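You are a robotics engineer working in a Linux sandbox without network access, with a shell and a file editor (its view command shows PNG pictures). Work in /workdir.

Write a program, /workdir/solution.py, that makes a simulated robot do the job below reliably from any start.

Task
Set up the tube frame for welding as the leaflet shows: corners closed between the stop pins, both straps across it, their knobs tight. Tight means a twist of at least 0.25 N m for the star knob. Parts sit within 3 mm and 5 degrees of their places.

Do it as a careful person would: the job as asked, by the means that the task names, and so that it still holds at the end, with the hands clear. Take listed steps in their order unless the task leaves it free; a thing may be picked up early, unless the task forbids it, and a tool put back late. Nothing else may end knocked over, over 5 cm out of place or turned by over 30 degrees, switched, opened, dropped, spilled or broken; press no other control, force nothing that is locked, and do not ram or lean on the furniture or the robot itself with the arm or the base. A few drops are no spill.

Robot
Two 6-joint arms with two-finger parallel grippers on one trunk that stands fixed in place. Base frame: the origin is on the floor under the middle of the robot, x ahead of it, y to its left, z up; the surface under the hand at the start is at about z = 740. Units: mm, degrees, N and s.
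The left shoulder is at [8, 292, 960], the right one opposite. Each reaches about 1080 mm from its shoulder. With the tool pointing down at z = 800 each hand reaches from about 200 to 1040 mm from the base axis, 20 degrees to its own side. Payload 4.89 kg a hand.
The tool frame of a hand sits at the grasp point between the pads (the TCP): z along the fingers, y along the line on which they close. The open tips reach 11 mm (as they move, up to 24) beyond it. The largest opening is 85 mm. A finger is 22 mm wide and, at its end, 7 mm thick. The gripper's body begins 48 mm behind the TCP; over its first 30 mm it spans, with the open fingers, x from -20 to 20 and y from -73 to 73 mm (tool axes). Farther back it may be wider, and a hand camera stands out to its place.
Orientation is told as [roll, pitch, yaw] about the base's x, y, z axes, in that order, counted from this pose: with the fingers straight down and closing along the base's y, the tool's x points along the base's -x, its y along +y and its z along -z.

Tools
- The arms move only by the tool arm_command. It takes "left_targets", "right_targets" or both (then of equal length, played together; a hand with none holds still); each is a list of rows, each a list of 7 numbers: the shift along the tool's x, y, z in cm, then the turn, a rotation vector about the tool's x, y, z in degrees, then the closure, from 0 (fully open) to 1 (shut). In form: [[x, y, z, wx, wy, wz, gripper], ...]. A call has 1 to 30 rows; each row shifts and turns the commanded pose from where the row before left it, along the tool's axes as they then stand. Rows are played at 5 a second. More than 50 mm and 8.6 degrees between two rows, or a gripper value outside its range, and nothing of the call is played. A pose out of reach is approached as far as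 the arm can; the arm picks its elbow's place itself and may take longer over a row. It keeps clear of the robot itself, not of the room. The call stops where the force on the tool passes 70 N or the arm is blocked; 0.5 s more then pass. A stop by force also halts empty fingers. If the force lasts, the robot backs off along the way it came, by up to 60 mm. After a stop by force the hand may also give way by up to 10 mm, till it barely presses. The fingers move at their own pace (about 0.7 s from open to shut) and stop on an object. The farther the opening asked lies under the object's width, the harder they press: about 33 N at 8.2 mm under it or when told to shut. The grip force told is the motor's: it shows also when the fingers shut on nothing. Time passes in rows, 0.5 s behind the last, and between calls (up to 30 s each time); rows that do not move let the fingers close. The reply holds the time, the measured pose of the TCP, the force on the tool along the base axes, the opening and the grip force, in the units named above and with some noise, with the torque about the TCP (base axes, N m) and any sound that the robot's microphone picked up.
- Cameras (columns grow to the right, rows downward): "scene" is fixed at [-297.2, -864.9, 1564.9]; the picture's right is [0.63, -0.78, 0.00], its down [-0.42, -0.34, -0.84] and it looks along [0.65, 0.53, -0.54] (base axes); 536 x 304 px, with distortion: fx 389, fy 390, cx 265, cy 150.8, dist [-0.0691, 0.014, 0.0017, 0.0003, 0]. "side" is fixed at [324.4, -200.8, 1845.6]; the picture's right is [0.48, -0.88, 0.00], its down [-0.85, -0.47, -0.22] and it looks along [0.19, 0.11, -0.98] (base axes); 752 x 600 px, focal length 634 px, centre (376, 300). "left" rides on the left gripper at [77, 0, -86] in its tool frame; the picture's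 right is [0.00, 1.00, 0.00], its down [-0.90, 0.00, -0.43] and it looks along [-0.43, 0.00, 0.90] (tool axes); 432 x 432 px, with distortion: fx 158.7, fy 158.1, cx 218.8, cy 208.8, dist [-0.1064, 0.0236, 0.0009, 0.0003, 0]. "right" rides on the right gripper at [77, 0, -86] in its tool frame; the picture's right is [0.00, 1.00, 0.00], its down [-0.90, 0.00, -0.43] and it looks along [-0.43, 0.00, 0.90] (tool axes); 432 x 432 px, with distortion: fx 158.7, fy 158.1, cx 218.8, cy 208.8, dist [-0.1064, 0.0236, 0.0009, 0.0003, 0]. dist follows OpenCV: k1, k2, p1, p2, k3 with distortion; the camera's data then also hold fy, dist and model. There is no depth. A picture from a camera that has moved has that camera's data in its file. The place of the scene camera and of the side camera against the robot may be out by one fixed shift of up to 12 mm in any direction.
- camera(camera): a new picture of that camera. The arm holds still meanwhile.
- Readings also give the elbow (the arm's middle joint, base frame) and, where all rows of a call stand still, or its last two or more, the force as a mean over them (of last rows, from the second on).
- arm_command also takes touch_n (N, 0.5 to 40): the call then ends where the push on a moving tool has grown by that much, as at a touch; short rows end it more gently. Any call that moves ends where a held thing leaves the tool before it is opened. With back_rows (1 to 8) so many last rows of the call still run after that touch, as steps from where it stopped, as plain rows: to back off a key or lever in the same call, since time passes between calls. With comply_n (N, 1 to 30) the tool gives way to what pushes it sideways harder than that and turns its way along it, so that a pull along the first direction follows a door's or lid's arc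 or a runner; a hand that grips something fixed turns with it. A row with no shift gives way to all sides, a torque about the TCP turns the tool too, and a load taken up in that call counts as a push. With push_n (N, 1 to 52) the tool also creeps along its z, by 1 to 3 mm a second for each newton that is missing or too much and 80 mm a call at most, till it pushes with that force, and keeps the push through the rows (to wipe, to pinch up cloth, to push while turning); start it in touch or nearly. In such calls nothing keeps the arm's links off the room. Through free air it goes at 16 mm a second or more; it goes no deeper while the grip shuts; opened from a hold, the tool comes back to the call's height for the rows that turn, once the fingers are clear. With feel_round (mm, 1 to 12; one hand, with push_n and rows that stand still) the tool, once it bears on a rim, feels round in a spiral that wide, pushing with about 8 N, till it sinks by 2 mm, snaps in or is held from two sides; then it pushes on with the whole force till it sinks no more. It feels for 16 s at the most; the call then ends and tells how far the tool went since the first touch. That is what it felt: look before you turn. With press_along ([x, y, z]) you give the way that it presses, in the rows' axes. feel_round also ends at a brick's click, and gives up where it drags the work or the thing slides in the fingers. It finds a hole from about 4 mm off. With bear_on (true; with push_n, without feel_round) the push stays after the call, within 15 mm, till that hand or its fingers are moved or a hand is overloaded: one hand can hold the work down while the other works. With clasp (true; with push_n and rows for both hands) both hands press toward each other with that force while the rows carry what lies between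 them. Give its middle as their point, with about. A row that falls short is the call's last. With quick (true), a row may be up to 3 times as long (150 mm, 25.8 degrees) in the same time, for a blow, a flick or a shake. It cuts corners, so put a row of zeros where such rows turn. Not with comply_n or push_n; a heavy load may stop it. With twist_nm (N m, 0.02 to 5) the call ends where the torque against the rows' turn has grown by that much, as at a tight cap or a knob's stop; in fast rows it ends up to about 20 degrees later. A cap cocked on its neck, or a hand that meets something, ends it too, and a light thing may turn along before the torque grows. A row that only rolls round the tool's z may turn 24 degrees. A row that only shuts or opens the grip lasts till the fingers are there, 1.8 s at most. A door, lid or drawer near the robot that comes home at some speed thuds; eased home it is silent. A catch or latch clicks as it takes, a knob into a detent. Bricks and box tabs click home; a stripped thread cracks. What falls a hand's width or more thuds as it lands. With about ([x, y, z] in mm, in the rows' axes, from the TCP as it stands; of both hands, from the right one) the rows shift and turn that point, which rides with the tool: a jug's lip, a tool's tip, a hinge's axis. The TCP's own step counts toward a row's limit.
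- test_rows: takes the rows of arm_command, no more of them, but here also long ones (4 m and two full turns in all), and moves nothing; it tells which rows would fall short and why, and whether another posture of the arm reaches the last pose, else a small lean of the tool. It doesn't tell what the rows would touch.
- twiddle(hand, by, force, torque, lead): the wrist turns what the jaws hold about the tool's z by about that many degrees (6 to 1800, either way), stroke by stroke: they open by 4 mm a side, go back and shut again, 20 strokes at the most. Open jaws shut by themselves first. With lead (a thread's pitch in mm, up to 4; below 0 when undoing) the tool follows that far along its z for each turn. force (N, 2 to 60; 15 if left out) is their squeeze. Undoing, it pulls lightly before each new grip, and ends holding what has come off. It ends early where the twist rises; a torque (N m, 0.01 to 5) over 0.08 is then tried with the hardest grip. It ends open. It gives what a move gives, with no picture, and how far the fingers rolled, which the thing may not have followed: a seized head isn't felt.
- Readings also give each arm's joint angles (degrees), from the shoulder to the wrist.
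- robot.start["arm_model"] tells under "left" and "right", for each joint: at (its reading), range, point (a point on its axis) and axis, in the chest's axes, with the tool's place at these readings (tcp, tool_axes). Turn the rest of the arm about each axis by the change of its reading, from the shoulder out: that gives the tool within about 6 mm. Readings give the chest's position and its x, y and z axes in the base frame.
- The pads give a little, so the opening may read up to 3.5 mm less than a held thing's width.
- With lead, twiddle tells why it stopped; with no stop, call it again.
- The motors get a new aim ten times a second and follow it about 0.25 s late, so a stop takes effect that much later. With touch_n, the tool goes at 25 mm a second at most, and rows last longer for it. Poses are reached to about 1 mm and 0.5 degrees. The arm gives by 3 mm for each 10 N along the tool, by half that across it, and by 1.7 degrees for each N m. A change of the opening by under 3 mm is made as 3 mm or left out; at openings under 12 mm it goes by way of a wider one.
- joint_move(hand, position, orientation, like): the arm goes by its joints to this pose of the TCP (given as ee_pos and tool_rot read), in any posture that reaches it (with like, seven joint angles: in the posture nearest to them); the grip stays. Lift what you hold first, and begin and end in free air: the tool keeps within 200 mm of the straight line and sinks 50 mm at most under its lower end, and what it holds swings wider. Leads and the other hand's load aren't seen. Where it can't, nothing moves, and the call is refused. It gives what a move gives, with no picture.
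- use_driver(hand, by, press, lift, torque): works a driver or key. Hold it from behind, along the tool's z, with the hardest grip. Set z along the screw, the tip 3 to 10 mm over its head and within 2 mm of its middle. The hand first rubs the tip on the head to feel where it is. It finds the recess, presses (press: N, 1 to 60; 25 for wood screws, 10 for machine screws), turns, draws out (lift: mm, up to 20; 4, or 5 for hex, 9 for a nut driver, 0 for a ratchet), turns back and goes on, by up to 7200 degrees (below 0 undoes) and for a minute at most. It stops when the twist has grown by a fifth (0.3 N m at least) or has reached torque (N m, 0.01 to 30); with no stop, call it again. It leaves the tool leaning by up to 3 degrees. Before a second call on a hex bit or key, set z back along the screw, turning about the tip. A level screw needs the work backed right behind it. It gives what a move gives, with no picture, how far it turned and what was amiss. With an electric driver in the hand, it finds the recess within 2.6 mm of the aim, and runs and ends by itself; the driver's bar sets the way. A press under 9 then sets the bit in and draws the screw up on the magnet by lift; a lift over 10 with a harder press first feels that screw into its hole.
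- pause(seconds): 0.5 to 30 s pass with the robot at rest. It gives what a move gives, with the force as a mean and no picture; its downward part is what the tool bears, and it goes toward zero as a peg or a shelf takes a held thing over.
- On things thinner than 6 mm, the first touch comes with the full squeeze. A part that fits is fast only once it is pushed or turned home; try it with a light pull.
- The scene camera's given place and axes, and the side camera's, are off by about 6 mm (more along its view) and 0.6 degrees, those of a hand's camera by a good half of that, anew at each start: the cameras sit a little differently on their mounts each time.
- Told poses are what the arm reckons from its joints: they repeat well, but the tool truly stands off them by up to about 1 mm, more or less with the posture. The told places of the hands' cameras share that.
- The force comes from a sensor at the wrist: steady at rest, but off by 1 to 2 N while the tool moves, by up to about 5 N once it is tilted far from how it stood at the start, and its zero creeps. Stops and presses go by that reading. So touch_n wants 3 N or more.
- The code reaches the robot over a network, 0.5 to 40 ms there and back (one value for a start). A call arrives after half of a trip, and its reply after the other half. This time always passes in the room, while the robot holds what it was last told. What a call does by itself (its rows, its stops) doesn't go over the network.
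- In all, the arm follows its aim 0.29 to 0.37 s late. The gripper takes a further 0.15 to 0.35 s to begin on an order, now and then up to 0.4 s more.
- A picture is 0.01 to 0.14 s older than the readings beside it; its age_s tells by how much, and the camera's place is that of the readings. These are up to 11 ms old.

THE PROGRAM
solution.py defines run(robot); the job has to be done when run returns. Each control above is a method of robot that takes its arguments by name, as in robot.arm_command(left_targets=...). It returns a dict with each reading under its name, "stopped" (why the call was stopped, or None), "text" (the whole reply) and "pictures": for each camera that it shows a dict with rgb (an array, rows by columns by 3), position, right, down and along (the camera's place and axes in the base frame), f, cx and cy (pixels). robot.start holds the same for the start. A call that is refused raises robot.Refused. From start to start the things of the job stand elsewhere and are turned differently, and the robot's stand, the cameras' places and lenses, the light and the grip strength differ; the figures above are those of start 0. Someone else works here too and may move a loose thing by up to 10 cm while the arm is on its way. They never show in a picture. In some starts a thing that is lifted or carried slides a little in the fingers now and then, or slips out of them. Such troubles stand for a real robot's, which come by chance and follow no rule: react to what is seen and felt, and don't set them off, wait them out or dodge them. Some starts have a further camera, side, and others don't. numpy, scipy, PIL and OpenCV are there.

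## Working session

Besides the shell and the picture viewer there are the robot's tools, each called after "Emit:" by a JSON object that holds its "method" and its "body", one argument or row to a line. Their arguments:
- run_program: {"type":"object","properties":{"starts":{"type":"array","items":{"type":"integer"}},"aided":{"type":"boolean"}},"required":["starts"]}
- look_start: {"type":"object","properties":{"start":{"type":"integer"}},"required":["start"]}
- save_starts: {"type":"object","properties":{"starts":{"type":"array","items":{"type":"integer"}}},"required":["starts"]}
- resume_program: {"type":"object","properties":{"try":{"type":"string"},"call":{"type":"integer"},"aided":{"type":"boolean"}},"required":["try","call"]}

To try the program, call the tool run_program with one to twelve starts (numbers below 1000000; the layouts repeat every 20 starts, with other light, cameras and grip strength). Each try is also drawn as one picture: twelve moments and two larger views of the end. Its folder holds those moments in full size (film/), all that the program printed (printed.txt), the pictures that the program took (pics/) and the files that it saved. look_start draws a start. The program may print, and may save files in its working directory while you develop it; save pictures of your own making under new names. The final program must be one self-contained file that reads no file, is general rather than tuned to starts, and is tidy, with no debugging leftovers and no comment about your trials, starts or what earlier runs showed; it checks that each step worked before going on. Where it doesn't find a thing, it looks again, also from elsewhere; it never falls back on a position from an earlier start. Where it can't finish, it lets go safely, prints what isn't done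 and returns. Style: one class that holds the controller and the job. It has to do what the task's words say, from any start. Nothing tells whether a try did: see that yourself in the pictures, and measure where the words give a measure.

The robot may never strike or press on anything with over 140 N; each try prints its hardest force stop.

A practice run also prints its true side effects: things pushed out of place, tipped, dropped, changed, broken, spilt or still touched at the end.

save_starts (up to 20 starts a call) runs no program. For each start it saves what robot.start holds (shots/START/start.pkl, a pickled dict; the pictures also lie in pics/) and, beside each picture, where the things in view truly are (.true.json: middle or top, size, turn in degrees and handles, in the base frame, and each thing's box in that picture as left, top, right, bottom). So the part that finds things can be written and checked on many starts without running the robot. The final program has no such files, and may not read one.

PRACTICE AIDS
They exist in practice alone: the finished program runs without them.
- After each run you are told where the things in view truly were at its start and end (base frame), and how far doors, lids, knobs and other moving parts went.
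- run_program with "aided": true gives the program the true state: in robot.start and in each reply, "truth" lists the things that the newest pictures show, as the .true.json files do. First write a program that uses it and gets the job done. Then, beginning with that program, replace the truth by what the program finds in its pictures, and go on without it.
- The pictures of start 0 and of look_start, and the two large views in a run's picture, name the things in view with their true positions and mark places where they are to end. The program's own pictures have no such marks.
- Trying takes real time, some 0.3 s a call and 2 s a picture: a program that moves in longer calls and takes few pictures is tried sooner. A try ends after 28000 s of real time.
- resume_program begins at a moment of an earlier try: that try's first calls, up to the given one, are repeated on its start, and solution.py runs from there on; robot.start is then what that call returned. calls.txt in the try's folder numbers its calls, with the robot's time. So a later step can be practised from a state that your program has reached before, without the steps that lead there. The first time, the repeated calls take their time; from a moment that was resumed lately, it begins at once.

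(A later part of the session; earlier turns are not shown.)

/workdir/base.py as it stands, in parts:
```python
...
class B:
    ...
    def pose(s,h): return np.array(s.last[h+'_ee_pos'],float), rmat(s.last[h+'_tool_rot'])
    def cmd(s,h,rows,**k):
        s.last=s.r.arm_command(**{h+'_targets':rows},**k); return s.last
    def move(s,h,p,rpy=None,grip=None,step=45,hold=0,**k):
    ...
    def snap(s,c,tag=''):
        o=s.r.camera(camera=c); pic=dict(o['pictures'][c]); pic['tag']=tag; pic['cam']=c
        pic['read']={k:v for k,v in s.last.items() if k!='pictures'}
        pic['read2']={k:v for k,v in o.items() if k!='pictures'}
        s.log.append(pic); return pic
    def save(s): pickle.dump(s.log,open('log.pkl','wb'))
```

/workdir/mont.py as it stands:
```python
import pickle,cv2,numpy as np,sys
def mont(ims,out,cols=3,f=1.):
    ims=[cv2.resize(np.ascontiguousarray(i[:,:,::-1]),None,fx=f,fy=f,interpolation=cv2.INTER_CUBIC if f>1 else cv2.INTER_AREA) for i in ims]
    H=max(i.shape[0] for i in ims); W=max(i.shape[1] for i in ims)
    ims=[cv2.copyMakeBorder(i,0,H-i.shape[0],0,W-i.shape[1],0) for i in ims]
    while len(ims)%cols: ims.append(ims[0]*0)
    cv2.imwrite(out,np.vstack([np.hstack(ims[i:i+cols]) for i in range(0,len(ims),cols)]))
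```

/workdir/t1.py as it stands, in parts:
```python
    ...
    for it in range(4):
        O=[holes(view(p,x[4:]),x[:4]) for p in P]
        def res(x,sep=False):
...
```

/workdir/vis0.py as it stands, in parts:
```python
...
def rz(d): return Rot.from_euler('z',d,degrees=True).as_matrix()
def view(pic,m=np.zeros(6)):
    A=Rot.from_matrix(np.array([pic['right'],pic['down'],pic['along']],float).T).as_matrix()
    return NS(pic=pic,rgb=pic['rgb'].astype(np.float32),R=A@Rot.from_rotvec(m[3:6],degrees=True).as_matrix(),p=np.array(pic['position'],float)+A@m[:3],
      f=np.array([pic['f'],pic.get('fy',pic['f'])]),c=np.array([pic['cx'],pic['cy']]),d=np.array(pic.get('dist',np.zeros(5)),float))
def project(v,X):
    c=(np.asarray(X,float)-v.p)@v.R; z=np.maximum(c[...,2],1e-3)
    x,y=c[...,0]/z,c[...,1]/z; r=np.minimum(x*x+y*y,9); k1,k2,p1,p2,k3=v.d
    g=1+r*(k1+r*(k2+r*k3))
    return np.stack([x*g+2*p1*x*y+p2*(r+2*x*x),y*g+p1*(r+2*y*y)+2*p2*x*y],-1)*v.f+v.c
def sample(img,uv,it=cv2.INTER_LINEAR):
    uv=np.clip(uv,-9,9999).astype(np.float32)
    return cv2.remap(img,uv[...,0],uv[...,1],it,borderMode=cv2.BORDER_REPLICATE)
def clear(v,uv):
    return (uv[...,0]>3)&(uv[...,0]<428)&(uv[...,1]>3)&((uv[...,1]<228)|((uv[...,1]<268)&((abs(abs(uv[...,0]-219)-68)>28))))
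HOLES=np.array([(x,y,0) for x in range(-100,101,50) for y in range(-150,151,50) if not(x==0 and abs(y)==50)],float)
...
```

```bash
cd /workdir; cat >> vis0.py <<'E'
def topview(v,z,centre,half,res):
    n=np.arange(-half,half+1e-6,res)
    G=np.stack(np.broadcast_arrays(centre[0]+n[:,None],centre[1]+n[None,:],float(z)),-1)
    uv=project(v,G); return sample(v.rgb,uv),clear(v,uv),G
def coarse(v,z=765):
    img,ok,G=topview(v,z,(620,v.p[1]),400,2.)
    g=np.log(img.mean(2)+8)
    inner=cv2.GaussianBlur(g,(0,0),1.6); soft=cv2.GaussianBlur(g,(0,0),1.)
    ring=np.min([np.roll(soft,(round(7.5*np.cos(a)),round(7.5*np.sin(a))),(0,1)) for a in np.arange(12)*np.pi/6],0)
    s=(ring-inner)*ndi.binary_erosion(ok,iterations=5)
    pts=G[(s>.25)&(s==ndi.maximum_filter(s,13))][:,:2]
    best=None
    for a in pts:
        d=pts-a
        for b in d[abs(np.hypot(*d.T)-50)<5]:
            ang=(np.degrees(np.arctan2(b[1],b[0]))+45)%90-45; M=np.vstack([50*rz(ang)[:2,:2].T,a])
            for reach in (1.5,3,8):
                ij=(pts-M[2])@np.linalg.inv(M[:2]); k=np.round(ij); m=(np.hypot(*(ij-k).T)<.14)&(np.hypot(*k.T)<reach)
                A=np.c_[k[m],np.ones(m.sum())]
                if m.sum()<4 or np.linalg.matrix_rank(A)<3: break
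                M=np.linalg.lstsq(A,pts[m],rcond=None)[0]
            else:
                if best is None or m.sum()>len(best[0]): best=(k[m],M)
    if best is None: return None
    k,M=best; S={tuple(q) for q in k.astype(int)}; c=[]
    for turn in (0,90):
        H=np.round(HOLES@rz(turn).T/50).astype(int)[:,:2]
        for i in range(-6,7):
            for j in range(-6,7): c.append((sum((a+i,b+j) in S for a,b in H),i,j,turn))
    c.sort(reverse=True); n,i,j,turn=c[0]
    sc=np.sqrt(abs(np.linalg.det(M[:2])))/50
    cen=v.p+(np.r_[np.array([i,j,1])@M,z]-v.p)/sc
    return np.r_[cen,np.degrees(np.arctan2(M[0,1]-M[1,0],M[0,0]+M[1,1]))+turn],n,n-c[1][0]
E
python3 -c "
from vis0 import *
for s in range(20):
    r=pickle.load(open(f'shots/{s}/start.pkl','rb'))
    print(s,[coarse(view(r['pictures'][h])) for h in ('left','right')])
"; sed -i 's/O=\[holes(view(p,x\[4:\]),x\[:4\]) for p in P\]/O=[holes(view(p,x[4:]),x[:4] if it else coarse(view(p))[0]) for p in P]/' t1.py; python3 t1.py
```

```text
0 [(array([ 660.88, -141.59,  776.09,   -0.43]), 30, 6), (array([ 718.69, -193.98,  767.23,   90.16]), 17, 0)]
1 [(array([761.61, -40.12, 772.27,   0.13]), 17, 0), (array([768.3 , -41.82, 767.02,  -0.4 ]), 16, 1)]
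2 [(array([621.39,   6.84, 770.03,   0.33]), 23, 1), (array([608.86,   2.87, 770.71,   0.4 ]), 30, 6)]
3 [(array([661.2 , -37.25, 773.5 ,  -0.02]), 29, 5), (array([668.53, -42.36, 771.66,  -0.47]), 26, 5)]
4 [(array([711.67, -94.31, 777.59,  90.05]), 19, 0), (array([ 663.2 , -144.74,  770.2 ,   -0.21]), 33, 7)]
5 [(array([ 612.57, -144.15,  770.68,    0.16]), 30, 6), (array([ 619.72, -141.68,  761.53,    0.62]), 30, 6)]
6 [(array([664.38, -45.82, 772.85,  -0.01]), 22, 2), (array([665.09, -42.47, 765.34,   0.1 ]), 24, 4)]
7 [(array([712.09, -40.77, 771.09,  -0.31]), 29, 5), (array([712.84, -41.67, 763.52,   0.26]), 18, 0)]
8 [(array([762.25,  56.52, 776.67,  89.9 ]), 17, 0), (array([719.55,   7.31, 760.2 ,   0.46]), 23, 5)]
9 [(array([669.08,   3.85, 773.02,  -0.32]), 24, 5), (array([660.51,  10.53, 769.57,   0.29]), 30, 6)]
10 [(array([714.51, -46.35, 768.12,   0.18]), 24, 4), (array([764.47, -93.71, 770.5 ,  90.01]), 19, 0)]
11 [(array([714.67, -90.37, 771.61,   0.23]), 17, 0), (array([ 765.38, -193.09,  767.89,   90.33]), 20, 0)]
12 [(array([661.91, -90.96, 768.94,  -0.12]), 29, 5), (array([666.45, -92.78, 764.75,   0.35]), 21, 2)]
13 [(array([613.49,  10.36, 776.12,  -0.11]), 26, 5), (array([616.  ,   8.18, 764.51,   0.24]), 23, 1)]
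14 [(array([766.02, 107.84, 773.3 ,  90.08]), 20, 0), (array([712.73,  57.83, 773.13,   0.02]), 29, 5)]
15 [(array([712.36, -39.48, 770.92,  -0.07]), 23, 1), (array([712.81, -39.88, 768.02,   0.15]), 24, 2)]
16 [(array([712.27,  56.01, 770.98,   0.01]), 23, 5), (array([710.94,  59.01, 772.82,  -0.29]), 26, 2)]
17 [(array([712.54, -45.03, 774.66,  -0.06]), 23, 3), (array([715.87, -42.47, 769.17,  -0.07]), 29, 5)]
18 [(array([762.64,  60.58, 774.21,  -0.2 ]), 25, 5), (array([759.89,  56.34, 771.38,   0.01]), 23, 5)]
19 [(array([708.77, -95.36, 766.39,   0.19]), 20, 2), (array([716.67, -91.97, 770.42,  -0.16]), 27, 6)]
right [20, 28, 21, 23, 16, 22, 22, 29, 26] [ 614.48 -140.28  772.5     0.09    0.84   -2.34  -10.64    0.11    0.06    0.5 ] 0.15738175982810765
right [22, 28, 21, 24, 16, 22, 22, 29, 26] [ 614.48 -140.27  772.49    0.09    0.84   -2.35  -10.64    0.1     0.06    0.5 ] 0.1561934603334811
right [23, 28, 21, 24, 16, 22, 22, 29, 26] [ 614.48 -140.27  772.48    0.09    0.84   -2.37  -10.64    0.1     0.06    0.5 ] 0.15714898888854573
right [22, 28, 21, 24, 16, 22, 22, 29, 26] [ 614.48 -140.28  772.49    0.09    0.83   -2.35  -10.64    0.1     0.06    0.5 ] 0.15658844270067196
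[np.float64(0.09), np.float64(0.15), np.float64(0.1), np.float64(0.13), np.float64(0.06), np.float64(0.18), np.float64(0.16), np.float64(0.15), np.float64(0.13)] [np.float64(7.29), np.float64(7.43), np.float64(7.48), np.float64(7.46), np.float64(7.43), np.float64(7.41), np.float64(7.43), np.float64(7.47), np.float64(7.45)]
[ 614.5  -140.29  772.52    0.09    0.23   -2.88  -10.64    0.2     0.03    0.51   -0.57   -0.7     0.12    0.08] 0.13248622398082094
   [-0.2, -0.1, -0.1] [ 614.28 -140.52  772.34   -0.      0.09    0.11] 0.083
   [-0.1, -0.1, -0.1] [ 614.23 -140.28  772.52    0.      0.02    0.09] 0.094
   [0.3, -0.1, 75.0] [ 614.55 -140.2   772.42   -0.04    0.16    0.09] 0.074
   [0.4, 0.1, -74.7] [ 614.61 -140.2   772.45   -0.19   -0.12    0.08] 0.089
   [0.0, 22.4, 0.0] [ 614.53 -140.23  772.62   -0.02   -0.08    0.08] 0.056
   [20.2, 0.0, -0.1] [ 614.4  -140.18  771.95    0.      0.1     0.1 ] 0.086
   [-20.1, -0.2, 0.1] [ 614.54 -140.22  772.9    -0.04   -0.03    0.08] 0.107
   [0.0, 0.1, 0.1] [ 614.58 -140.37  772.52   -0.06   -0.07    0.08] 0.085
   [0.0, 0.1, 0.1] [ 614.58 -140.15  772.41    0.04    0.07    0.12] 0.115
left [29, 29, 22, 25, 16, 22, 25, 29, 26] [ 614.63 -140.32  771.31   -0.01    1.67    1.34   -2.03   -0.19    0.34    0.26] 0.12785417997481585
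left [29, 29, 23, 24, 16, 22, 25, 29, 26] [ 614.63 -140.33  771.31   -0.01    1.66    1.32   -2.03   -0.2     0.34    0.26] 0.12793866702655404
left [29, 29, 23, 24, 16, 21, 25, 29, 26] [ 614.63 -140.33  771.31   -0.01    1.66    1.32   -2.03   -0.2     0.34    0.26] 0.1281715606565347
left [29, 29, 23, 24, 16, 21, 25, 29, 26] [ 614.63 -140.33  771.31   -0.01    1.66    1.32   -2.03   -0.2     0.34    0.26] 0.12807625795057295
[np.float64(0.06), np.float64(0.08), np.float64(0.09), np.float64(0.08), np.float64(0.07), np.float64(0.12), np.float64(0.12), np.float64(0.09), np.float64(0.07)] [np.float64(7.67), np.float64(7.76), np.float64(7.77), np.float64(7.77), np.float64(7.75), np.float64(7.72), np.float64(7.74), np.float64(7.78), np.float64(7.77)]
[ 614.63 -140.34  771.33   -0.01    1.3     0.94   -1.69   -0.1     0.32    0.26   -0.34   -0.57   -0.17   -0.15] 0.11641828232306517
   [0.0, 0.0, 0.0] [ 614.58 -140.44  771.22   -0.      0.07   -0.01] 0.062
   [0.0, 0.0, 0.0] [ 614.44 -140.52  771.29    0.03   -0.02    0.  ] 0.067
   [-0.2, 0.0, 75.1] [ 614.62 -140.38  771.25    0.01    0.12   -0.03] 0.055
   [-0.2, 0.1, -75.2] [ 614.57 -140.24  771.26   -0.09   -0.04   -0.02] 0.073
   [0.2, 22.1, 0.3] [ 614.6  -140.46  771.46    0.02    0.09   -0.01] 0.04
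   [19.8, 0.0, -0.1] [ 614.77 -140.08  771.19   -0.06    0.03   -0.  ] 0.062
   [-19.8, -0.2, 0.1] [ 614.82 -140.08  771.52    0.01   -0.02   -0.  ] 0.09
   [-0.3, -0.1, 0.0] [ 614.65 -140.35  771.33   -0.02   -0.04   -0.03] 0.071
   [0.0, 0.0, 0.0] [ 614.65 -140.31  771.27    0.01    0.03    0.01] 0.06
```

```bash
cd /workdir; sed -i "s/c=np.array(\[pic\['cx'\],pic\['cy'\]\])/c=np.array([pic['cx'],pic['cy']])-.5/" vis0.py; python3 t1.py | grep -E "^(right|left)" | sed -n '4p;8p'; cat > t2.py <<'E'
from vis0 import *
from mont import mont
L=pickle.load(open('runs/003_start5/log.pkl','rb'))
m=np.array([0.3,-2.7,-10.6,.2,.03,.5])
def plane(v,o,a,b,na,nb,res=.15):
    G=np.array(o)+np.arange(na,-na,-res)[:,None,None]*np.array(a)+np.arange(-nb,nb,res)[None,:,None]*np.array(b)
    im=np.clip(sample(v.rgb,project(v,G),cv2.INTER_CUBIC),0,255).astype(np.uint8)
    for k in range(-40,41,10):
        i=int((na-k)/res); j=int((nb+k)/res)
        if 0<=i<im.shape[0]: im[i,::6]=(0,255,0) if k else (255,0,255)
        if 0<=j<im.shape[1]: im[::6,j]=(0,255,0) if k else (255,0,255)
    return im
V=[view(p,m) for p in L]
ims=[plane(V[9],[614.5,-190.3,802.5],[0,0,1],[0,1,0],35,35),plane(V[8],[614.5,-190.3,802.5],[0,0,1],[0,1,0],35,35),
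plane(V[3],[756,-340,765.5],[1,0,0],[0,1,0],35,35),plane(V[13],[735,-443,765.5],[1,0,0],[0,1,0],35,35),
plane(V[13],[673,-418,752.5],[1,0,0],[0,1,0],35,35),plane(V[11],[475,-440,788.5],[1,0,0],[0,1,0],35,35),plane(V[12],[535,-382,772.5],[0,0,1],[.26,.96,0],35,35),plane(V[10],[735,-443,752.5],[0,0,1],[0,1,0],35,35)]
mont(ims,'v/a.png',4)
E
python3 t2.py
```

```text
right [23, 28, 21, 24, 16, 22, 22, 29, 26] [ 614.49 -140.29  772.52    0.09    0.31   -2.71  -10.55    0.18    0.03    0.51] 0.13543093364800385
left [29, 29, 23, 24, 16, 22, 25, 29, 26] [ 614.63 -140.34  771.31   -0.01    1.14    0.95   -1.89   -0.12    0.3     0.27] 0.11764489592714947
```

View /workdir/v/a.png

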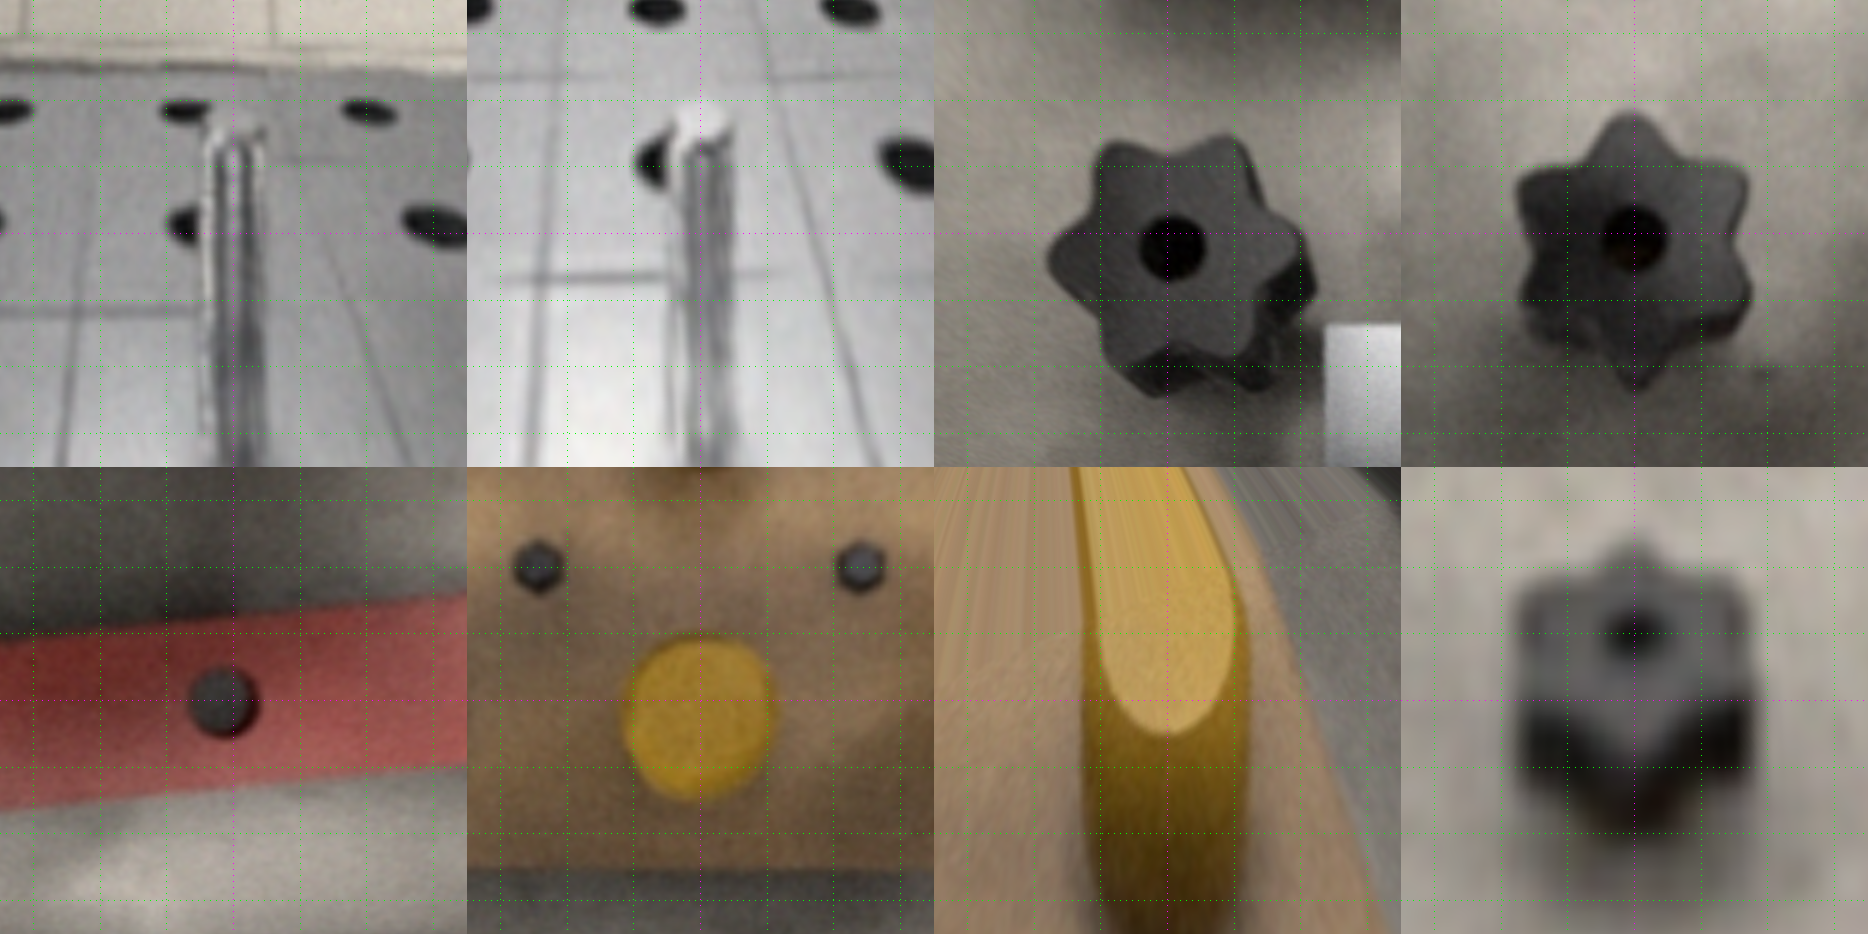

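```bash
cd /workdir; cat base.py > solution.py; cat >> solution.py <<'E'
def wrap(a,p=360): return (a+p/2)%p-p/2
def G(w): return 1-w/85
def run(robot):
    b=B(robot)
    def things(n,h):
        o=robot.camera(camera=h); return [t for t in o['truth'] if t['name']==n]
    def grip(h,w):
        b.grip[h]=G(w); o=b.cmd(h,[[0,0,0,0,0,0,b.grip[h]]]); print('grip',w,o[h+'_opening'],o[h+'_finger_force'],o[h+'_ee_pos'],o[h+'_contact_force'],o[h+'_wrist_torque'],o['stopped'])
    P=[t for t in robot.start['truth'] if t['name']=='stop pin']
    c=np.mean([t['centre'] for t in P],0)+(110,300,0); c[2]=772
    b.move('left',[550,450,1020],[0,0,0])
    h='right'
    for t,d in zip(P,[(100,100),(0,150),(-100,100),(100,-100),(-100,-100),(0,-150)]):
        x,y,_=t['centre']; print('--- pin')
        b.move(h,[x,y,830],[0,0,0],grip=G(42)); b.snap(h,'pin hover')
        b.move(h,[x,y,792],[0,0,0],touch_n=8); grip(h,0); b.snap(h,'pin grip')
        b.move(h,[x,y,830],[0,0,0],step=10); b.move(h,[x,y,880],[0,0,0]);
        q=c+(*d,0)
        b.move(h,[q[0],q[1],880],[0,0,0]); b.move(h,[q[0],q[1],826],[0,0,0]); b.snap(h,'pin over')
        b.move(h,[q[0],q[1],798],[0,0,0],touch_n=8,step=2); b.snap(h,'pin in')
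        grip(h,42); b.move(h,[q[0],q[1],860],[0,0,0]); b.snap(h,'pin done')
    b.move('right',[550,-500,1020],[0,0,0])
    h='left'
    T=robot.start['truth']
    tl=[t for t in T if t['name'].startswith('long')]; ts=[t for t in T if t['name'].startswith('short')]
    for t,d,yaw,off in [(tl[0],(74,0),90,0),(tl[1],(-74,0),-90,0),(ts[1],(0,-124),0,30),(ts[0],(0,124),180,30)]:
        print('--- tube')
        x,y,_=t['centre']; a=t['yaw']
        end=yaw if abs(yaw)==90 else 0
        st=end-wrap(yaw-a)
        x-=off*np.cos(np.radians(st)); y-=off*np.sin(np.radians(st))
        b.move(h,[x,y,880],[0,0,st/2],grip=G(36)); b.move(h,[x,y,810],[0,0,st]); b.snap(h,'tube hover')
        b.move(h,[x,y,768],[0,0,st],touch_n=8); grip(h,0); b.snap(h,'tube grip')
        b.move(h,[x,y,865],[0,0,st],step=20)
        q=c+(d[0]-off,d[1],0)
        b.move(h,[q[0],q[1],865],[0,0,end]); b.move(h,[q[0],q[1],835],[0,0,end]); b.snap(h,'tube over')
        b.move(h,[q[0],q[1],797],[0,0,end],touch_n=6,step=2); b.snap(h,'tube in')
        grip(h,36); b.move(h,[q[0],q[1],880],[0,0,end]); b.snap(h,'tube done')
    b.move('left',[550,450,1020],[0,0,0])
    h='right'
    for t,d in zip([t for t in T if t['name'].startswith('clamp')],(50,-50)):
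        print('--- strap')
        x,y,_=t['centre']; st=wrap(t['yaw'],180)
        b.move(h,[x,y,880],[0,0,st],grip=G(38)); b.move(h,[x,y,800],[0,0,st]); b.snap(h,'strap hover')
        b.move(h,[x,y,755],[0,0,st],touch_n=5,step=2)
        b.move(h,[x,y,b.pose(h)[0][2]+2.5],[0,0,st]); grip(h,0); b.snap(h,'strap grip')
        b.move(h,[x,y,865],[0,0,st],step=20)
        q=c+(0,d,0)
        b.move(h,[q[0],q[1],865],[0,0,0]); b.move(h,[q[0],q[1],848],[0,0,0]); b.snap(h,'strap over')
        b.move(h,[q[0],q[1],815],[0,0,0],touch_n=6,step=2); b.snap(h,'strap in')
        grip(h,38); b.move(h,[q[0],q[1],880],[0,0,0]); b.snap(h,'strap done')
    for t,d in zip([t for t in T if t['name'].startswith('star')],(50,-50)):
        print('--- knob')
        x,y,_=t['centre']; st=wrap(t['yaw'],60)
        if d==50: st=wrap(t['yaw']+90,60)-90
        b.move(h,[x,y,880],[0,0,st],grip=G(50)); b.move(h,[x,y,810],[0,0,st]); b.snap(h,'knob hover')
        b.move(h,[x,y,768],[0,0,st],touch_n=8); grip(h,0); b.snap(h,'knob grip')
        b.move(h,[x,y,880],[0,0,st],step=20)
        q=c+(0,d,0)
        b.move(h,[q[0],q[1],880],[0,0,0]); b.move(h,[q[0],q[1],853],[0,0,0]); b.snap(h,'knob over')
        b.move(h,[q[0],q[1],830],[0,0,0],touch_n=5,step=1); b.snap(h,'knob in')
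        for i in range(3):
            o=b.last=robot.twiddle(hand=h,by=1800,force=20,torque=.4,lead=1.25); print({k:v for k,v in o.items() if k not in('truth','text') and not k.startswith('left')}); print(o['text'][:300]); b.snap(h,'knob turned')
            print([t for t in o['truth'] if t['name'][:4] in('star','clam')])
            if o['stopped']: break
        grip(h,55); b.move(h,[q[0],q[1],890]); b.move(h,[q[0],q[1],890],[0,0,0]); b.snap(h,'knob done')
    b.save()
E
```

```text
(no output)
```

Emit:
{"method": "run_program", "body": {
  "starts": [5],
  "aided": true
}}

```text
start 5: the program ran to its end; ended at 672 s after 229 calls; force stops 0; side effects: none; picture: runs/005_start5/film.png
truly, at the start (base frame, mm): stop pin middle [475.0, -382.0, 766.0], turned -90.0 degrees; stop pin middle [475.0, -440.0, 766.0], turned -90.0 degrees; stop pin middle [475.0, -498.0, 766.0], turned -90.0 degrees; stop pin middle [535.0, -382.0, 766.0], turned -90.0 degrees; stop pin middle [535.0, -440.0, 766.0], turned -90.0 degrees; stop pin middle [535.0, -498.0, 766.0], turned -90.0 degrees; long mitered tube middle [622.0, 101.0, 752.0], turned -1.0 degrees; short mitered tube middle [530.0, 245.0, 752.0], turned 175.0 degrees; long mitered tube middle [555.0, 161.0, 752.0], turned -4.0 degrees; short mitered tube middle [588.0, 356.0, 752.0], turned -145.0 degrees; clamp strap middle [618.0, -381.0, 745.0], turned -92.0 degrees; clamp strap middle [673.0, -418.0, 745.0], turned -96.0 degrees; star knob middle [756.0, -340.0, 751.0], turned -93.0 degrees; star knob middle [735.0, -443.0, 751.0], turned 118.0 degrees; leaflet middle [904.0, -144.0, 873.0], turned -87.0 degrees
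truly, at the end (base frame, mm): stop pin middle [715.0, -40.0, 776.0], turned -90.0 degrees; stop pin middle [615.0, 10.0, 776.0], turned -90.0 degrees; stop pin middle [515.0, -40.0, 776.0], turned -90.0 degrees; stop pin middle [715.0, -240.0, 776.0], turned -90.0 degrees; stop pin middle [515.0, -240.0, 776.0], turned -90.0 degrees; stop pin middle [615.0, -290.0, 776.0], turned -98.0 degrees; long mitered tube middle [689.0, -141.0, 784.0], turned 90.0 degrees; short mitered tube middle [616.0, -15.0, 784.0], turned -180.0 degrees; long mitered tube middle [541.0, -140.0, 784.0], turned -90.0 degrees; short mitered tube middle [622.0, 313.0, 752.0], turned -142.0 degrees; clamp strap middle [449.0, -339.0, 753.0], turned -174.0 degrees; clamp strap middle [615.0, -190.0, 819.0], turned 177.0 degrees; star knob middle [615.0, -90.0, 818.0], turned 0.0 degrees; star knob middle [615.0, -191.0, 836.0], turned 160.0 degrees; leaflet middle [904.0, -144.0, 873.0], turned -87.0 degrees
0.0, -0.02, 0.0]
left_opening: 36.3
left_finger_force: 0.0
left_joint angles: [-19.5, -0.2, 0.0, 108.7, 108.6, 89.9, -19.4]
l
[{'name': 'clamp strap', 'centre': [449.0, -339.0, 753.0], 'size': [168.0, 26.0, 10.0], 'yaw': -174.0, 'tilt': 90, 'foot_top_z': [740.0, 766.0]}, {'name': 'clamp strap', 'centre': [615.0, -190.0, 820.0], 'size': [168.0, 26.0, 10.0], 'yaw': 178.0, 'tilt': 1, 'foot_top_z': [813.0, 826.0]}, {'name': 'star knob', 'centre': [615.0, -90.0, 818.0], 'size': [41.0, 37.0, 23.0], 'yaw': 0.0, 'tilt': 0, 'foot_top_z': [807.0, 830.0]}, {'name': 'star knob', 'centre': [616.0, -191.0, 836.0], 'size': [41.0, 37.0, 23.0], 'yaw': -20.0, 'tilt': 1, 'foot_top_z': [824.0, 848.0]}]
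{'stopped': None, 'time_s': 665.9, 'right_ee_pos': [614.8, -190.9, 854.9], 'right_tool_rot': [0.9, 1.1, -139.8], 'right_contact_force': [-0.3, 0.3, 0.6], 'right_mean force': [0.03, 0.23, 0.74], 'right_wrist_torque': [-0.04, -0.04, -0.02], 'right_opening': 55.4, 'right_finger_force': 0.1, 'right_joint angles': [9.6, 24.8, 0.0, 105.0, 131.3, 90.2, 149.5], 'right_elbow': [235.0, -383.0, 1346.1], 'chest position': [-0.1, -0.0, 960.0], 'chest axes': [[1.0, 0.0, 0.0], [0.0, 1.0, 0.0], [0.0, 0.0, 1.0]], 'fingers rolled': 900.0, 'strokes': 6, 'pictures': {}}
time_s: 665.9
left_ee_pos: [548.8, 450.1, 1019.2]
left_tool_rot: [0.0, -0.2, 0.1]
left_contact_force: [-0.1, -0.2, 0.7]
left_mean force: [-0.14, -0.08, 0.79]
left_wrist_torque: [0.04, -0.01, 0.0]
left_opening: 36.3
left_finger_force: 0.0
left_joint angles: [-19.5, -0.2, 0.0, 108.7, 108.6, 89.9, -19.
[{'name': 'clamp strap', 'centre': [449.0, -339.0, 753.0], 'size': [168.0, 26.0, 10.0], 'yaw': -174.0, 'tilt': 90, 'foot_top_z': [740.0, 766.0]}, {'name': 'clamp strap', 'centre': [615.0, -190.0, 819.0], 'size': [168.0, 26.0, 10.0], 'yaw': 177.0, 'tilt': 1, 'foot_top_z': [813.0, 826.0]}, {'name': 'star knob', 'centre': [615.0, -90.0, 818.0], 'size': [41.0, 37.0, 23.0], 'yaw': 0.0, 'tilt': 0, 'foot_top_z': [807.0, 830.0]}, {'name': 'star knob', 'centre': [615.0, -191.0, 836.0], 'size': [41.0, 37.0, 23.0], 'yaw': 160.0, 'tilt': 1, 'foot_top_z': [824.0, 848.0]}]
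grip 55 55.4 0.2 [614.8, -190.9, 854.9] [-0.1, 0.4, 0.1] [-0.05, -0.01, -0.02] None
move right [ 615. -190.  890.] None -> [614.9, -190.1, 889.6] [1.0, 1.2, -139.8] F [-0.2, -0.3, 0.3] T [0.04, -0.03, -0.03] op 55.4 0.1 None t 667.8
move right [ 615. -190.  890.] [0, 0, 0] -> [615.0, -190.0, 889.8] [0.3, 0.3, 0.1] F [-0.1, 0.3, 0.5] T [-0.06, -0.02, -0.04] op 55.4 0.1 None t 672.1
```

```bash
cd /workdir; grep -vE "^(left_|l$|time_s|\[\{)" runs/005*/printed.txt | sed -E 's/^move (right|left) \[[^]]*\] (\[[^]]*\]|None) -> //; s/ T \[[^]]*\]//; s/None//; s/.right_joint.*chest axes[^}]*\]\]//' | awk 'NR<12 || NR>50' | cut -c1-330 | grep -vE "^\[[^]]*, (8[5-9][0-9]|10[0-9][0-9])\.[0-9]\].* +t [0-9.]+$"
```

```text
--- pin
[474.4, -382.5, 829.5] [0.0, -0.1, 0.0] F [0.0, -0.2, 0.4] op 42.5 0.2  t 4.2
[475.0, -381.6, 792.5] [0.0, 0.0, 0.0] F [-0.4, -0.4, 0.2] op 42.5 0.0  t 6.5
grip 0 25.0 25.8 [474.9, -381.6, 792.5] [-0.4, -0.1, 0.7] [0.02, -0.05, 0.01] 
[475.2, -382.0, 830.0] [0.1, 0.0, 0.0] F [0.1, 0.0, -1.4] op 25.0 26.3  t 10.2
[715.3, -41.0, 825.8] [0.1, -0.1, 0.0] F [-0.3, -0.2, -0.6] op 25.0 26.2  t 15.2
[715.0, -39.7, 802.5] [0.1, -0.1, 0.0] F [0.1, 1.0, 1.2] op 25.0 25.6 stopped in row 14 (right hand): the force on the tool changed by as much as was asked; the commanded pose now lies on the row's line, as far along as the tool got t 18.7
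grip 42 42.1 0.1 [715.0, -39.7, 802.5] [0.1, 0.5, 0.7] [-0.05, 0.0, 0.0] 
[514.1, -240.4, 825.9] [0.0, 0.0, 0.0] F [0.0, -0.2, -0.7] op 25.0 26.1  t 93.3
[515.4, -240.1, 801.8] [0.1, 0.0, 0.0] F [0.3, 0.8, 1.4] op 25.0 25.9 stopped in row 14 (right hand): the force on the tool changed by as much as was asked; the commanded pose now lies on the row's line, as far along as the tool got t 96.9
grip 42 42.1 0.0 [515.4, -240.0, 801.8] [-0.1, 0.1, 0.4] [-0.03, -0.04, 0.01] 
--- pin
[534.6, -498.6, 831.3] [-0.1, 0.0, 0.0] F [0.5, -0.1, -0.3] op 42.1 0.1  t 101.5
[535.2, -498.0, 792.1] [-0.3, 0.1, 0.0] F [0.1, 0.1, 0.6] op 42.1 0.0  t 103.8
grip 0 25.0 25.6 [535.2, -498.0, 792.2] [0.3, -0.2, 0.6] [-0.02, 0.03, 0.01] 
[534.9, -497.8, 829.7] [0.0, 0.3, 0.0] F [-0.1, -0.3, -1.3] op 25.0 25.8  t 107.3
[615.1, -290.1, 825.1] [0.0, -0.2, 0.0] F [-0.1, 0.1, -0.7] op 25.0 25.4  t 112.2
[614.9, -289.9, 802.1] [0.0, -0.2, 0.0] F [0.2, 0.4, 0.9] op 25.0 26.0 stopped in row 14 (right hand): the force on the tool changed by as much as was asked; the commanded pose now lies on the row's line, as far along as the tool got t 115.8
grip 42 42.1 0.0 [614.9, -289.9, 802.1] [-0.1, 0.0, 1.0] [-0.01, -0.02, 0.0] 
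--- tube
[622.4, 101.3, 810.4] [0.0, -0.1, -0.9] F [0.3, 0.0, 0.1] op 35.9 0.1  t 125.2
[621.9, 100.8, 767.5] [-0.2, 0.2, -1.3] F [0.4, 0.4, 0.5] op 35.9 0.2  t 127.6
grip 0 25.4 25.8 [621.8, 100.8, 767.4] [0.1, 1.1, 1.1] [0.01, 0.12, 0.06] 
[688.9, -140.1, 836.0] [0.2, 0.0, 90.4] F [0.5, 0.1, -3.9] op 25.0 25.3  t 134.6
[689.1, -140.6, 799.3] [-0.2, 0.3, 89.9] F [0.2, -0.5, 0.4] op 25.0 25.5  t 139.3
grip 36 36.7 0.1 [689.0, -140.6, 799.3] [0.1, 0.0, 0.4] [0.01, 0.01, 0.01] 
--- tube
[555.3, 161.6, 809.9] [0.3, 0.2, -4.0] F [0.3, 0.1, 0.6] op 36.3 0.1  t 146.4
[554.6, 160.0, 768.1] [0.0, -0.2, -4.0] F [0.3, 0.3, 0.5] op 36.3 0.1  t 148.8
grip 0 25.0 25.8 [554.5, 160.1, 768.1] [0.8, 0.4, 0.6] [-0.03, -0.02, 0.01] 
[540.9, -140.2, 835.2] [0.2, 0.0, -89.9] F [-0.2, 0.5, -4.2] op 25.0 26.1  t 155.7
[540.8, -139.8, 800.0] [-0.1, -0.3, -89.9] F [0.5, 0.1, -1.6] op 25.0 25.7 stopped in row 20 (left hand): the force on the tool changed by as much as was asked; the commanded pose now lies on the row's line, as far along as the tool got t 160.5
grip 36 36.7 0.1 [540.8, -139.8, 800.0] [0.5, 0.3, 0.5] [-0.03, 0.08, 0.01] 
--- tube
[613.0, 372.9, 810.4] [-0.1, -0.1, -145.2] F [0.1, 0.4, 0.6] op 36.3 0.0  t 168.9
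[612.1, 372.5, 767.9] [-0.1, -0.2, -145.1] F [0.1, 0.1, 0.3] op 36.3 0.0  t 171.3
grip 0 0.0 20.6 [612.1, 372.5, 767.8] [0.4, 0.1, 0.1] [0.0, 0.06, 0.02] 
[584.6, -264.1, 835.5] [0.0, -0.1, -0.1] F [0.3, 0.2, 0.3] op 0.0 21.0  t 179.9
[584.5, -264.4, 797.5] [0.0, -0.1, -0.1] F [-0.1, 0.4, 0.7] op 0.0 20.9  t 184.7
grip 36 35.9 0.1 [584.4, -264.4, 797.6] [0.0, 0.3, 0.7] [-0.03, -0.01, 0.01] 
--- tube
[500.1, 247.7, 809.7] [0.1, -0.2, -5.2] F [-0.1, -0.2, 0.4] op 35.9 0.0  t 191.7
[500.8, 247.5, 768.3] [0.1, -0.1, -5.2] F [0.3, 0.2, 0.8] op 35.9 0.0  t 194.1
grip 0 25.4 25.9 [500.7, 247.5, 768.2] [0.8, 0.3, 0.9] [-0.04, 0.06, 0.02] 
[585.6, -15.7, 834.8] [-0.1, 0.0, 0.1] F [0.5, 0.2, -1.7] op 25.4 26.0  t 200.3
[585.7, -15.6, 800.2] [-0.1, -0.1, 0.1] F [0.5, -0.3, -1.4] op 25.0 26.0 stopped in row 19 (left hand): the force on the tool changed by as much as was asked; the commanded pose now lies on the row's line, as far along as the tool got t 205.0
grip 36 36.3 0.1 [585.8, -15.6, 800.4] [0.4, 0.0, 0.6] [0.02, 0.06, 0.02] 
--- strap
[618.3, -382.0, 800.4] [0.1, 0.0, 88.0] F [0.3, 0.1, 0.6] op 37.8 0.1  t 214.6
[618.2, -381.4, 762.6] [0.0, 0.0, 88.0] F [-0.1, -0.5, 1.5] op 37.8 0.0 stopped in row 22 (right hand): the force on the tool changed by as much as was asked; the commanded pose now lies on the row's line, as far along as the tool got t 219.4
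[618.1, -381.4, 764.7] [0.1, 0.0, 88.0] F [0.3, -0.2, 0.4] op 37.8 0.0  t 220.3
grip 0 26.1 25.8 [618.0, -381.4, 764.7] [-0.2, -0.3, 0.3] [0.05, 0.06, 0.03] 
[614.9, -90.1, 848.3] [-0.4, -0.1, 0.1] F [0.4, -0.1, 0.1] op 0.0 20.5  t 227.3
[614.8, -89.8, 843.1] [-0.3, -0.1, 0.1] F [0.1, 0.3, 1.4] op 0.0 20.0 stopped in row 6 (right hand): the force on the tool changed by as much as was asked; the commanded pose now lies on the row's line, as far along as the tool got t 228.9
grip 38 37.8 0.0 [614.9, -89.9, 843.1] [-0.4, 0.1, 0.7] [0.0, -0.05, -0.01] 
--- strap
[673.2, -417.5, 800.0] [0.1, 0.0, 84.0] F [0.2, 0.0, 1.0] op 37.8 0.0  t 235.4
[673.0, -417.9, 762.7] [0.0, 0.1, 84.0] F [-0.1, -0.3, 1.6] op 37.8 0.3 stopped in row 22 (right hand): the force on the tool changed by as much as was asked; the commanded pose now lies on the row's line, as far along as the tool got t 240.3
[672.9, -418.1, 764.6] [0.0, 0.0, 84.0] F [-0.1, -0.5, 0.8] op 37.8 0.0  t 241.2
grip 0 26.1 25.7 [672.9, -418.1, 764.7] [0.4, -0.4, 0.7] [0.04, 0.02, 0.0] 
[614.9, -190.1, 847.9] [-0.3, 0.2, -0.3] F [0.1, 0.1, -2.4] op 26.1 25.4  t 248.3
[615.4, -190.1, 841.6] [-0.3, 0.2, -0.3] F [0.8, 0.4, -2.8] op 26.1 25.8 stopped in row 7 (right hand): the force on the tool changed by as much as was asked; the commanded pose now lies on the row's line, as far along as the tool got t 250.1
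grip 38 37.8 0.0 [615.6, -189.9, 842.6] [-0.1, 0.3, 0.5] [-0.06, -0.02, -0.01] 
--- knob
[755.7, -339.5, 810.6] [0.0, -0.1, -93.1] F [-0.5, -0.3, 0.4] op 49.5 0.0  t 256.6
[755.3, -339.8, 768.0] [0.0, -0.1, -93.1] F [0.2, 0.5, 1.3] op 49.5 0.1  t 259.0
grip 0 36.3 25.5 [755.3, -339.8, 768.0] [-0.2, 0.1, 0.9] [-0.01, -0.05, 0.0] 
[615.2, -89.8, 844.1] [-0.2, -0.1, 0.1] F [0.3, 0.2, 1.3] op 36.3 25.8 stopped in row 14 (right hand): the force on the tool changed by as much as was asked; the commanded pose now lies on the row's line, as far along as the tool got t 270.5
{'stopped': , 'time_s': 339.9, 'right_ee_pos': [614.3, -89.9, 840.3], 'right_tool_rot': [0.0, -0.7, -129.7], 'right_contact_force': [-0.2, -0.3, 0.0], 'right_mean force': [0.03, -0.09, 0.21], 'right_wrist_torque': [0.03, -0.02, -0.01], 'right_opening': 54.2, 'right_finger_force': 0.0, , 'fingers rolled': 1030.0, 'strokes': 7, 'p
{'stopped': , 'time_s': 407.4, 'right_ee_pos': [615.3, -89.2, 837.6], 'right_tool_rot': [0.0, -0.4, -129.0], 'right_contact_force': [-0.1, 0.1, 0.2], 'right_mean force': [0.21, -0.09, 0.09], 'right_wrist_torque': [-0.02, -0.01, -0.03], 'right_opening': 55.0, 'right_finger_force': 0.1, , 'fingers rolled': 900.0, 'strokes': 6, 'pi
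{'stopped': 'the twist at the wrist rose to the torque asked for', 'time_s': 445.6, 'right_ee_pos': [614.6, -89.9, 837.4], 'right_tool_rot': [0.2, 0.9, 54.8], 'right_contact_force': [-0.3, 0.0, 0.5], 'right_mean force': [-0.13, 0.02, 0.48], 'right_wrist_torque': [-0.02, -0.05, -0.01], 'right_opening': 55.4, 'right_finger_force':
grip 55 55.4 0.1 [614.6, -89.9, 837.5] [-0.3, -0.1, 0.6] [0.0, -0.05, -0.01] 
--- knob
[734.9, -442.6, 809.8] [-0.1, 0.1, -2.3] F [0.1, -0.5, 0.3] op 49.9 0.0  t 453.4
[734.8, -442.5, 768.5] [-0.1, 0.2, -1.8] F [-0.4, 0.0, 1.3] op 49.9 0.1  t 455.8
grip 0 36.7 25.5 [734.7, -442.6, 768.5] [-0.4, 0.0, 0.7] [-0.03, -0.07, 0.02] 
{'stopped': , 'time_s': 532.5, 'right_ee_pos': [614.8, -189.7, 854.3], 'right_tool_rot': [0.7, 0.7, -140.0], 'right_contact_force': [-0.2, -0.8, 0.0], 'right_mean force': [0.03, -0.19, 0.06], 'right_wrist_torque': [0.11, -0.03, -0.01], 'right_opening': 55.0, 'right_finger_force': 0.0, , 'fingers rolled': 1040.0, 'strokes': 7, 'p
lef
{'stopped': , 'time_s': 598.2, 'right_ee_pos': [614.4, -190.7, 854.6], 'right_tool_rot': [0.8, 0.8, -139.9], 'right_contact_force': [-0.2, 0.1, 0.5], 'right_mean force': [0.12, 0.09, 0.68], 'right_wrist_torque': [-0.01, -0.02, -0.01], 'right_opening': 55.0, 'right_finger_force': 0.0, , 'fingers rolled': 900.0, 'strokes': 6, 'pic
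{'stopped': , 'time_s': 665.9, 'right_ee_pos': [614.8, -190.9, 854.9], 'right_tool_rot': [0.9, 1.1, -139.8], 'right_contact_force': [-0.3, 0.3, 0.6], 'right_mean force': [0.03, 0.23, 0.74], 'right_wrist_torque': [-0.04, -0.04, -0.02], 'right_opening': 55.4, 'right_finger_force': 0.1, , 'fingers rolled': 900.0, 'strokes': 6, 'pic
grip 55 55.4 0.2 [614.8, -190.9, 854.9] [-0.1, 0.4, 0.1] [-0.05, -0.01, -0.02] 
```

View /workdir/runs/005_start5/film.png

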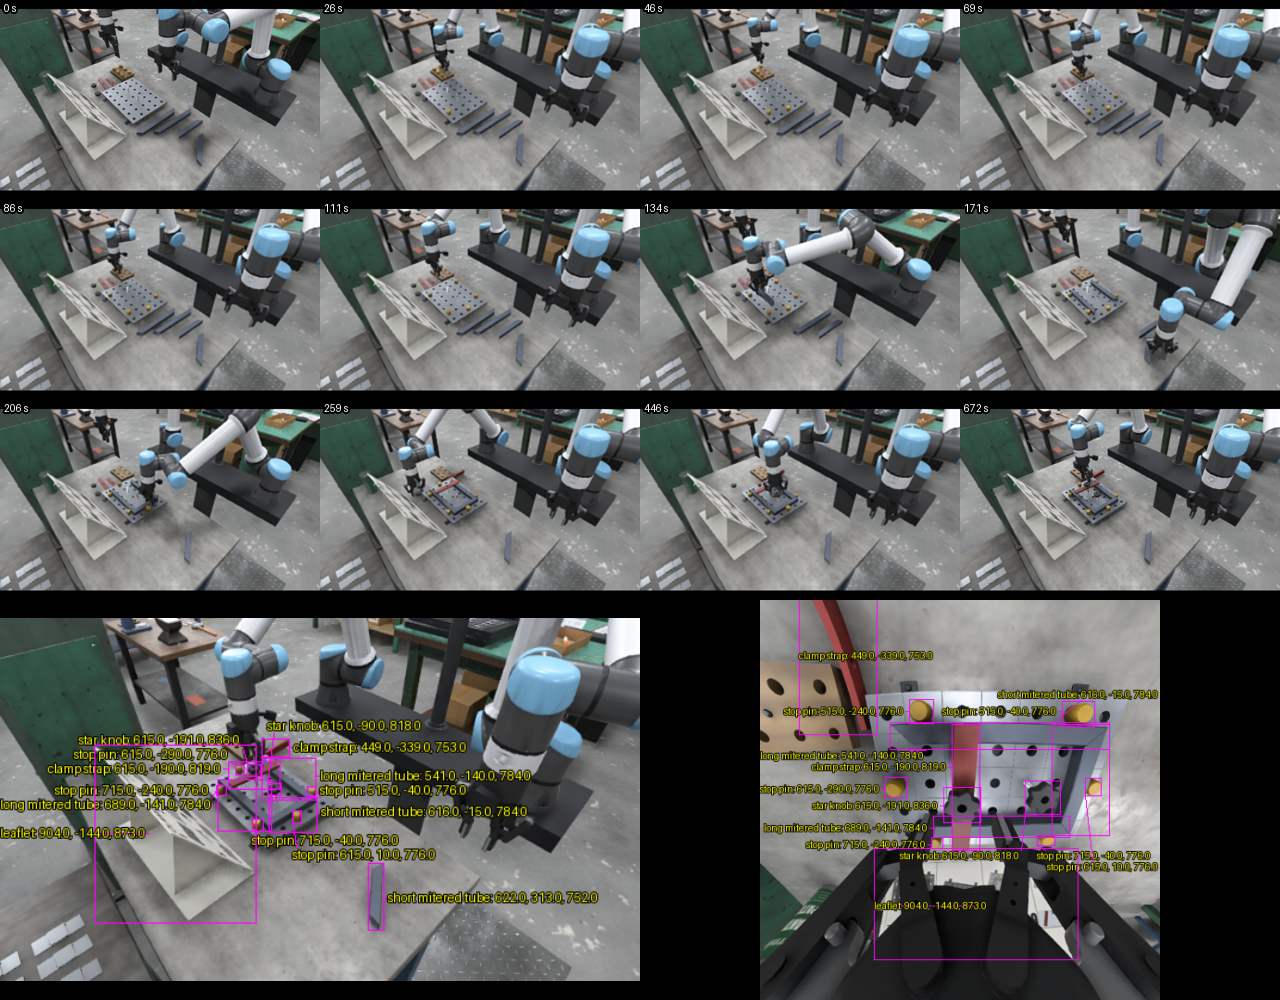

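```bash
cd /workdir; awk '/--- strap/{n++} n>=1' runs/005*/printed.txt | head -26 | cut -c1-330 | sed -n '6,10p;19,24p'; grep -n "" runs/005*/calls.txt | sed -n '168,186p'; python3 -c "
from mont import *
L=pickle.load(open('runs/005_start5/log.pkl','rb'))
print([(i,p['tag']) for i,p in enumerate(L) if 'hover' in p['tag']])
mont([L[i]['rgb'][0:330] for i in (0,2,4,32,47,49,56,57,58,62,66,70)],'v/a.png',4,1.1)
"
```

```text
grip 0 26.1 25.8 [618.0, -381.4, 764.7] [-0.2, -0.3, 0.3] [0.05, 0.06, 0.03] None
move right [ 618. -381.  865.] [0, 0, 88.0] -> [617.7, -380.3, 865.3] [-0.4, 0.0, 88.0] F [0.3, -0.3, -3.1] T [0.05, 0.03, -0.03] op 26.1 25.9 None t 223.6
move right [615. -90. 865.] [0, 0, 0] -> [616.2, -241.7, 865.8] [-0.2, 0.0, 46.0] F [0.4, -0.1, 0.9] T [0.0, 0.05, -0.02] op 0.0 20.2 stopped in row 6 (right hand): the held thing left the tool; the commanded pose is now the measured one t 225.4
move right [615. -90. 848.] [0, 0, 0] -> [614.9, -90.1, 848.3] [-0.4, -0.1, 0.1] F [0.4, -0.1, 0.1] T [0.02, 0.04, 0.0] op 0.0 20.5 None t 227.3
move right [615. -90. 815.] [0, 0, 0] -> [614.8, -89.8, 843.1] [-0.3, -0.1, 0.1] F [0.1, 0.3, 1.4] T [-0.01, -0.04, -0.01] op 0.0 20.0 stopped in row 6 (right hand): the force on the tool changed by as much as was asked; the commanded pose now lies on the row's line, as far along as the tool got t 228.9
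move right [ 673. -418.  865.] [0, 0, 84.0] -> [672.8, -417.8, 865.6] [0.0, 0.0, 84.0] F [0.0, 0.0, -3.0] T [0.01, -0.01, -0.04] op 26.1 26.5 None t 244.4
move right [ 615. -190.  865.] [0, 0, 0] -> [615.8, -189.9, 863.9] [0.0, -0.1, 0.2] F [-0.3, -0.6, -2.7] T [0.09, -0.06, -0.02] op 26.1 25.9 None t 247.4
move right [ 615. -190.  848.] [0, 0, 0] -> [614.9, -190.1, 847.9] [-0.3, 0.2, -0.3] F [0.1, 0.1, -2.4] T [0.0, -0.01, 0.0] op 26.1 25.4 None t 248.3
move right [ 615. -190.  815.] [0, 0, 0] -> [615.4, -190.1, 841.6] [-0.3, 0.2, -0.3] F [0.8, 0.4, -2.8] T [0.02, 0.02, 0.02] op 26.1 25.8 stopped in row 7 (right hand): the force on the tool changed by as much as was asked; the commanded pose now lies on the row's line, as far along as the tool got t 250.1
grip 38 37.8 0.0 [615.6, -189.9, 842.6] [-0.1, 0.3, 0.5] [-0.06, -0.02, -0.01] None
move right [ 615. -190.  880.] [0, 0, 0] -> [613.9, -189.9, 879.8] [0.4, 0.0, 0.1] F [-0.6, -0.1, -0.1] T [0.02, -0.08, -0.04] op 37.8 0.0 None t 252.3
168:168 231.4 s arm_command
169:169 231.4 s camera
170:170 234.3 s arm_command
171:171 235.4 s arm_command
172:172 235.4 s camera
173:173 240.3 s arm_command
174:174 241.2 s arm_command
175:175 242.5 s arm_command
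176:176 242.5 s camera
177:177 244.4 s arm_command
178:178 247.4 s arm_command
179:179 248.3 s arm_command
180:180 248.3 s camera
181:181 250.1 s arm_command
182:182 250.1 s camera
183:183 251.4 s arm_command
184:184 252.3 s arm_command
185:185 252.3 s camera
186:186 255.5 s arm_command
[(0, 'pin hover'), (5, 'pin hover'), (10, 'pin hover'), (15, 'pin hover'), (20, 'pin hover'), (25, 'pin hover'), (30, 'tube hover'), (35, 'tube hover'), (40, 'tube hover'), (45, 'tube hover'), (50, 'strap hover'), (55, 'strap hover'), (60, 'knob hover'), (68, 'knob hover')]
```

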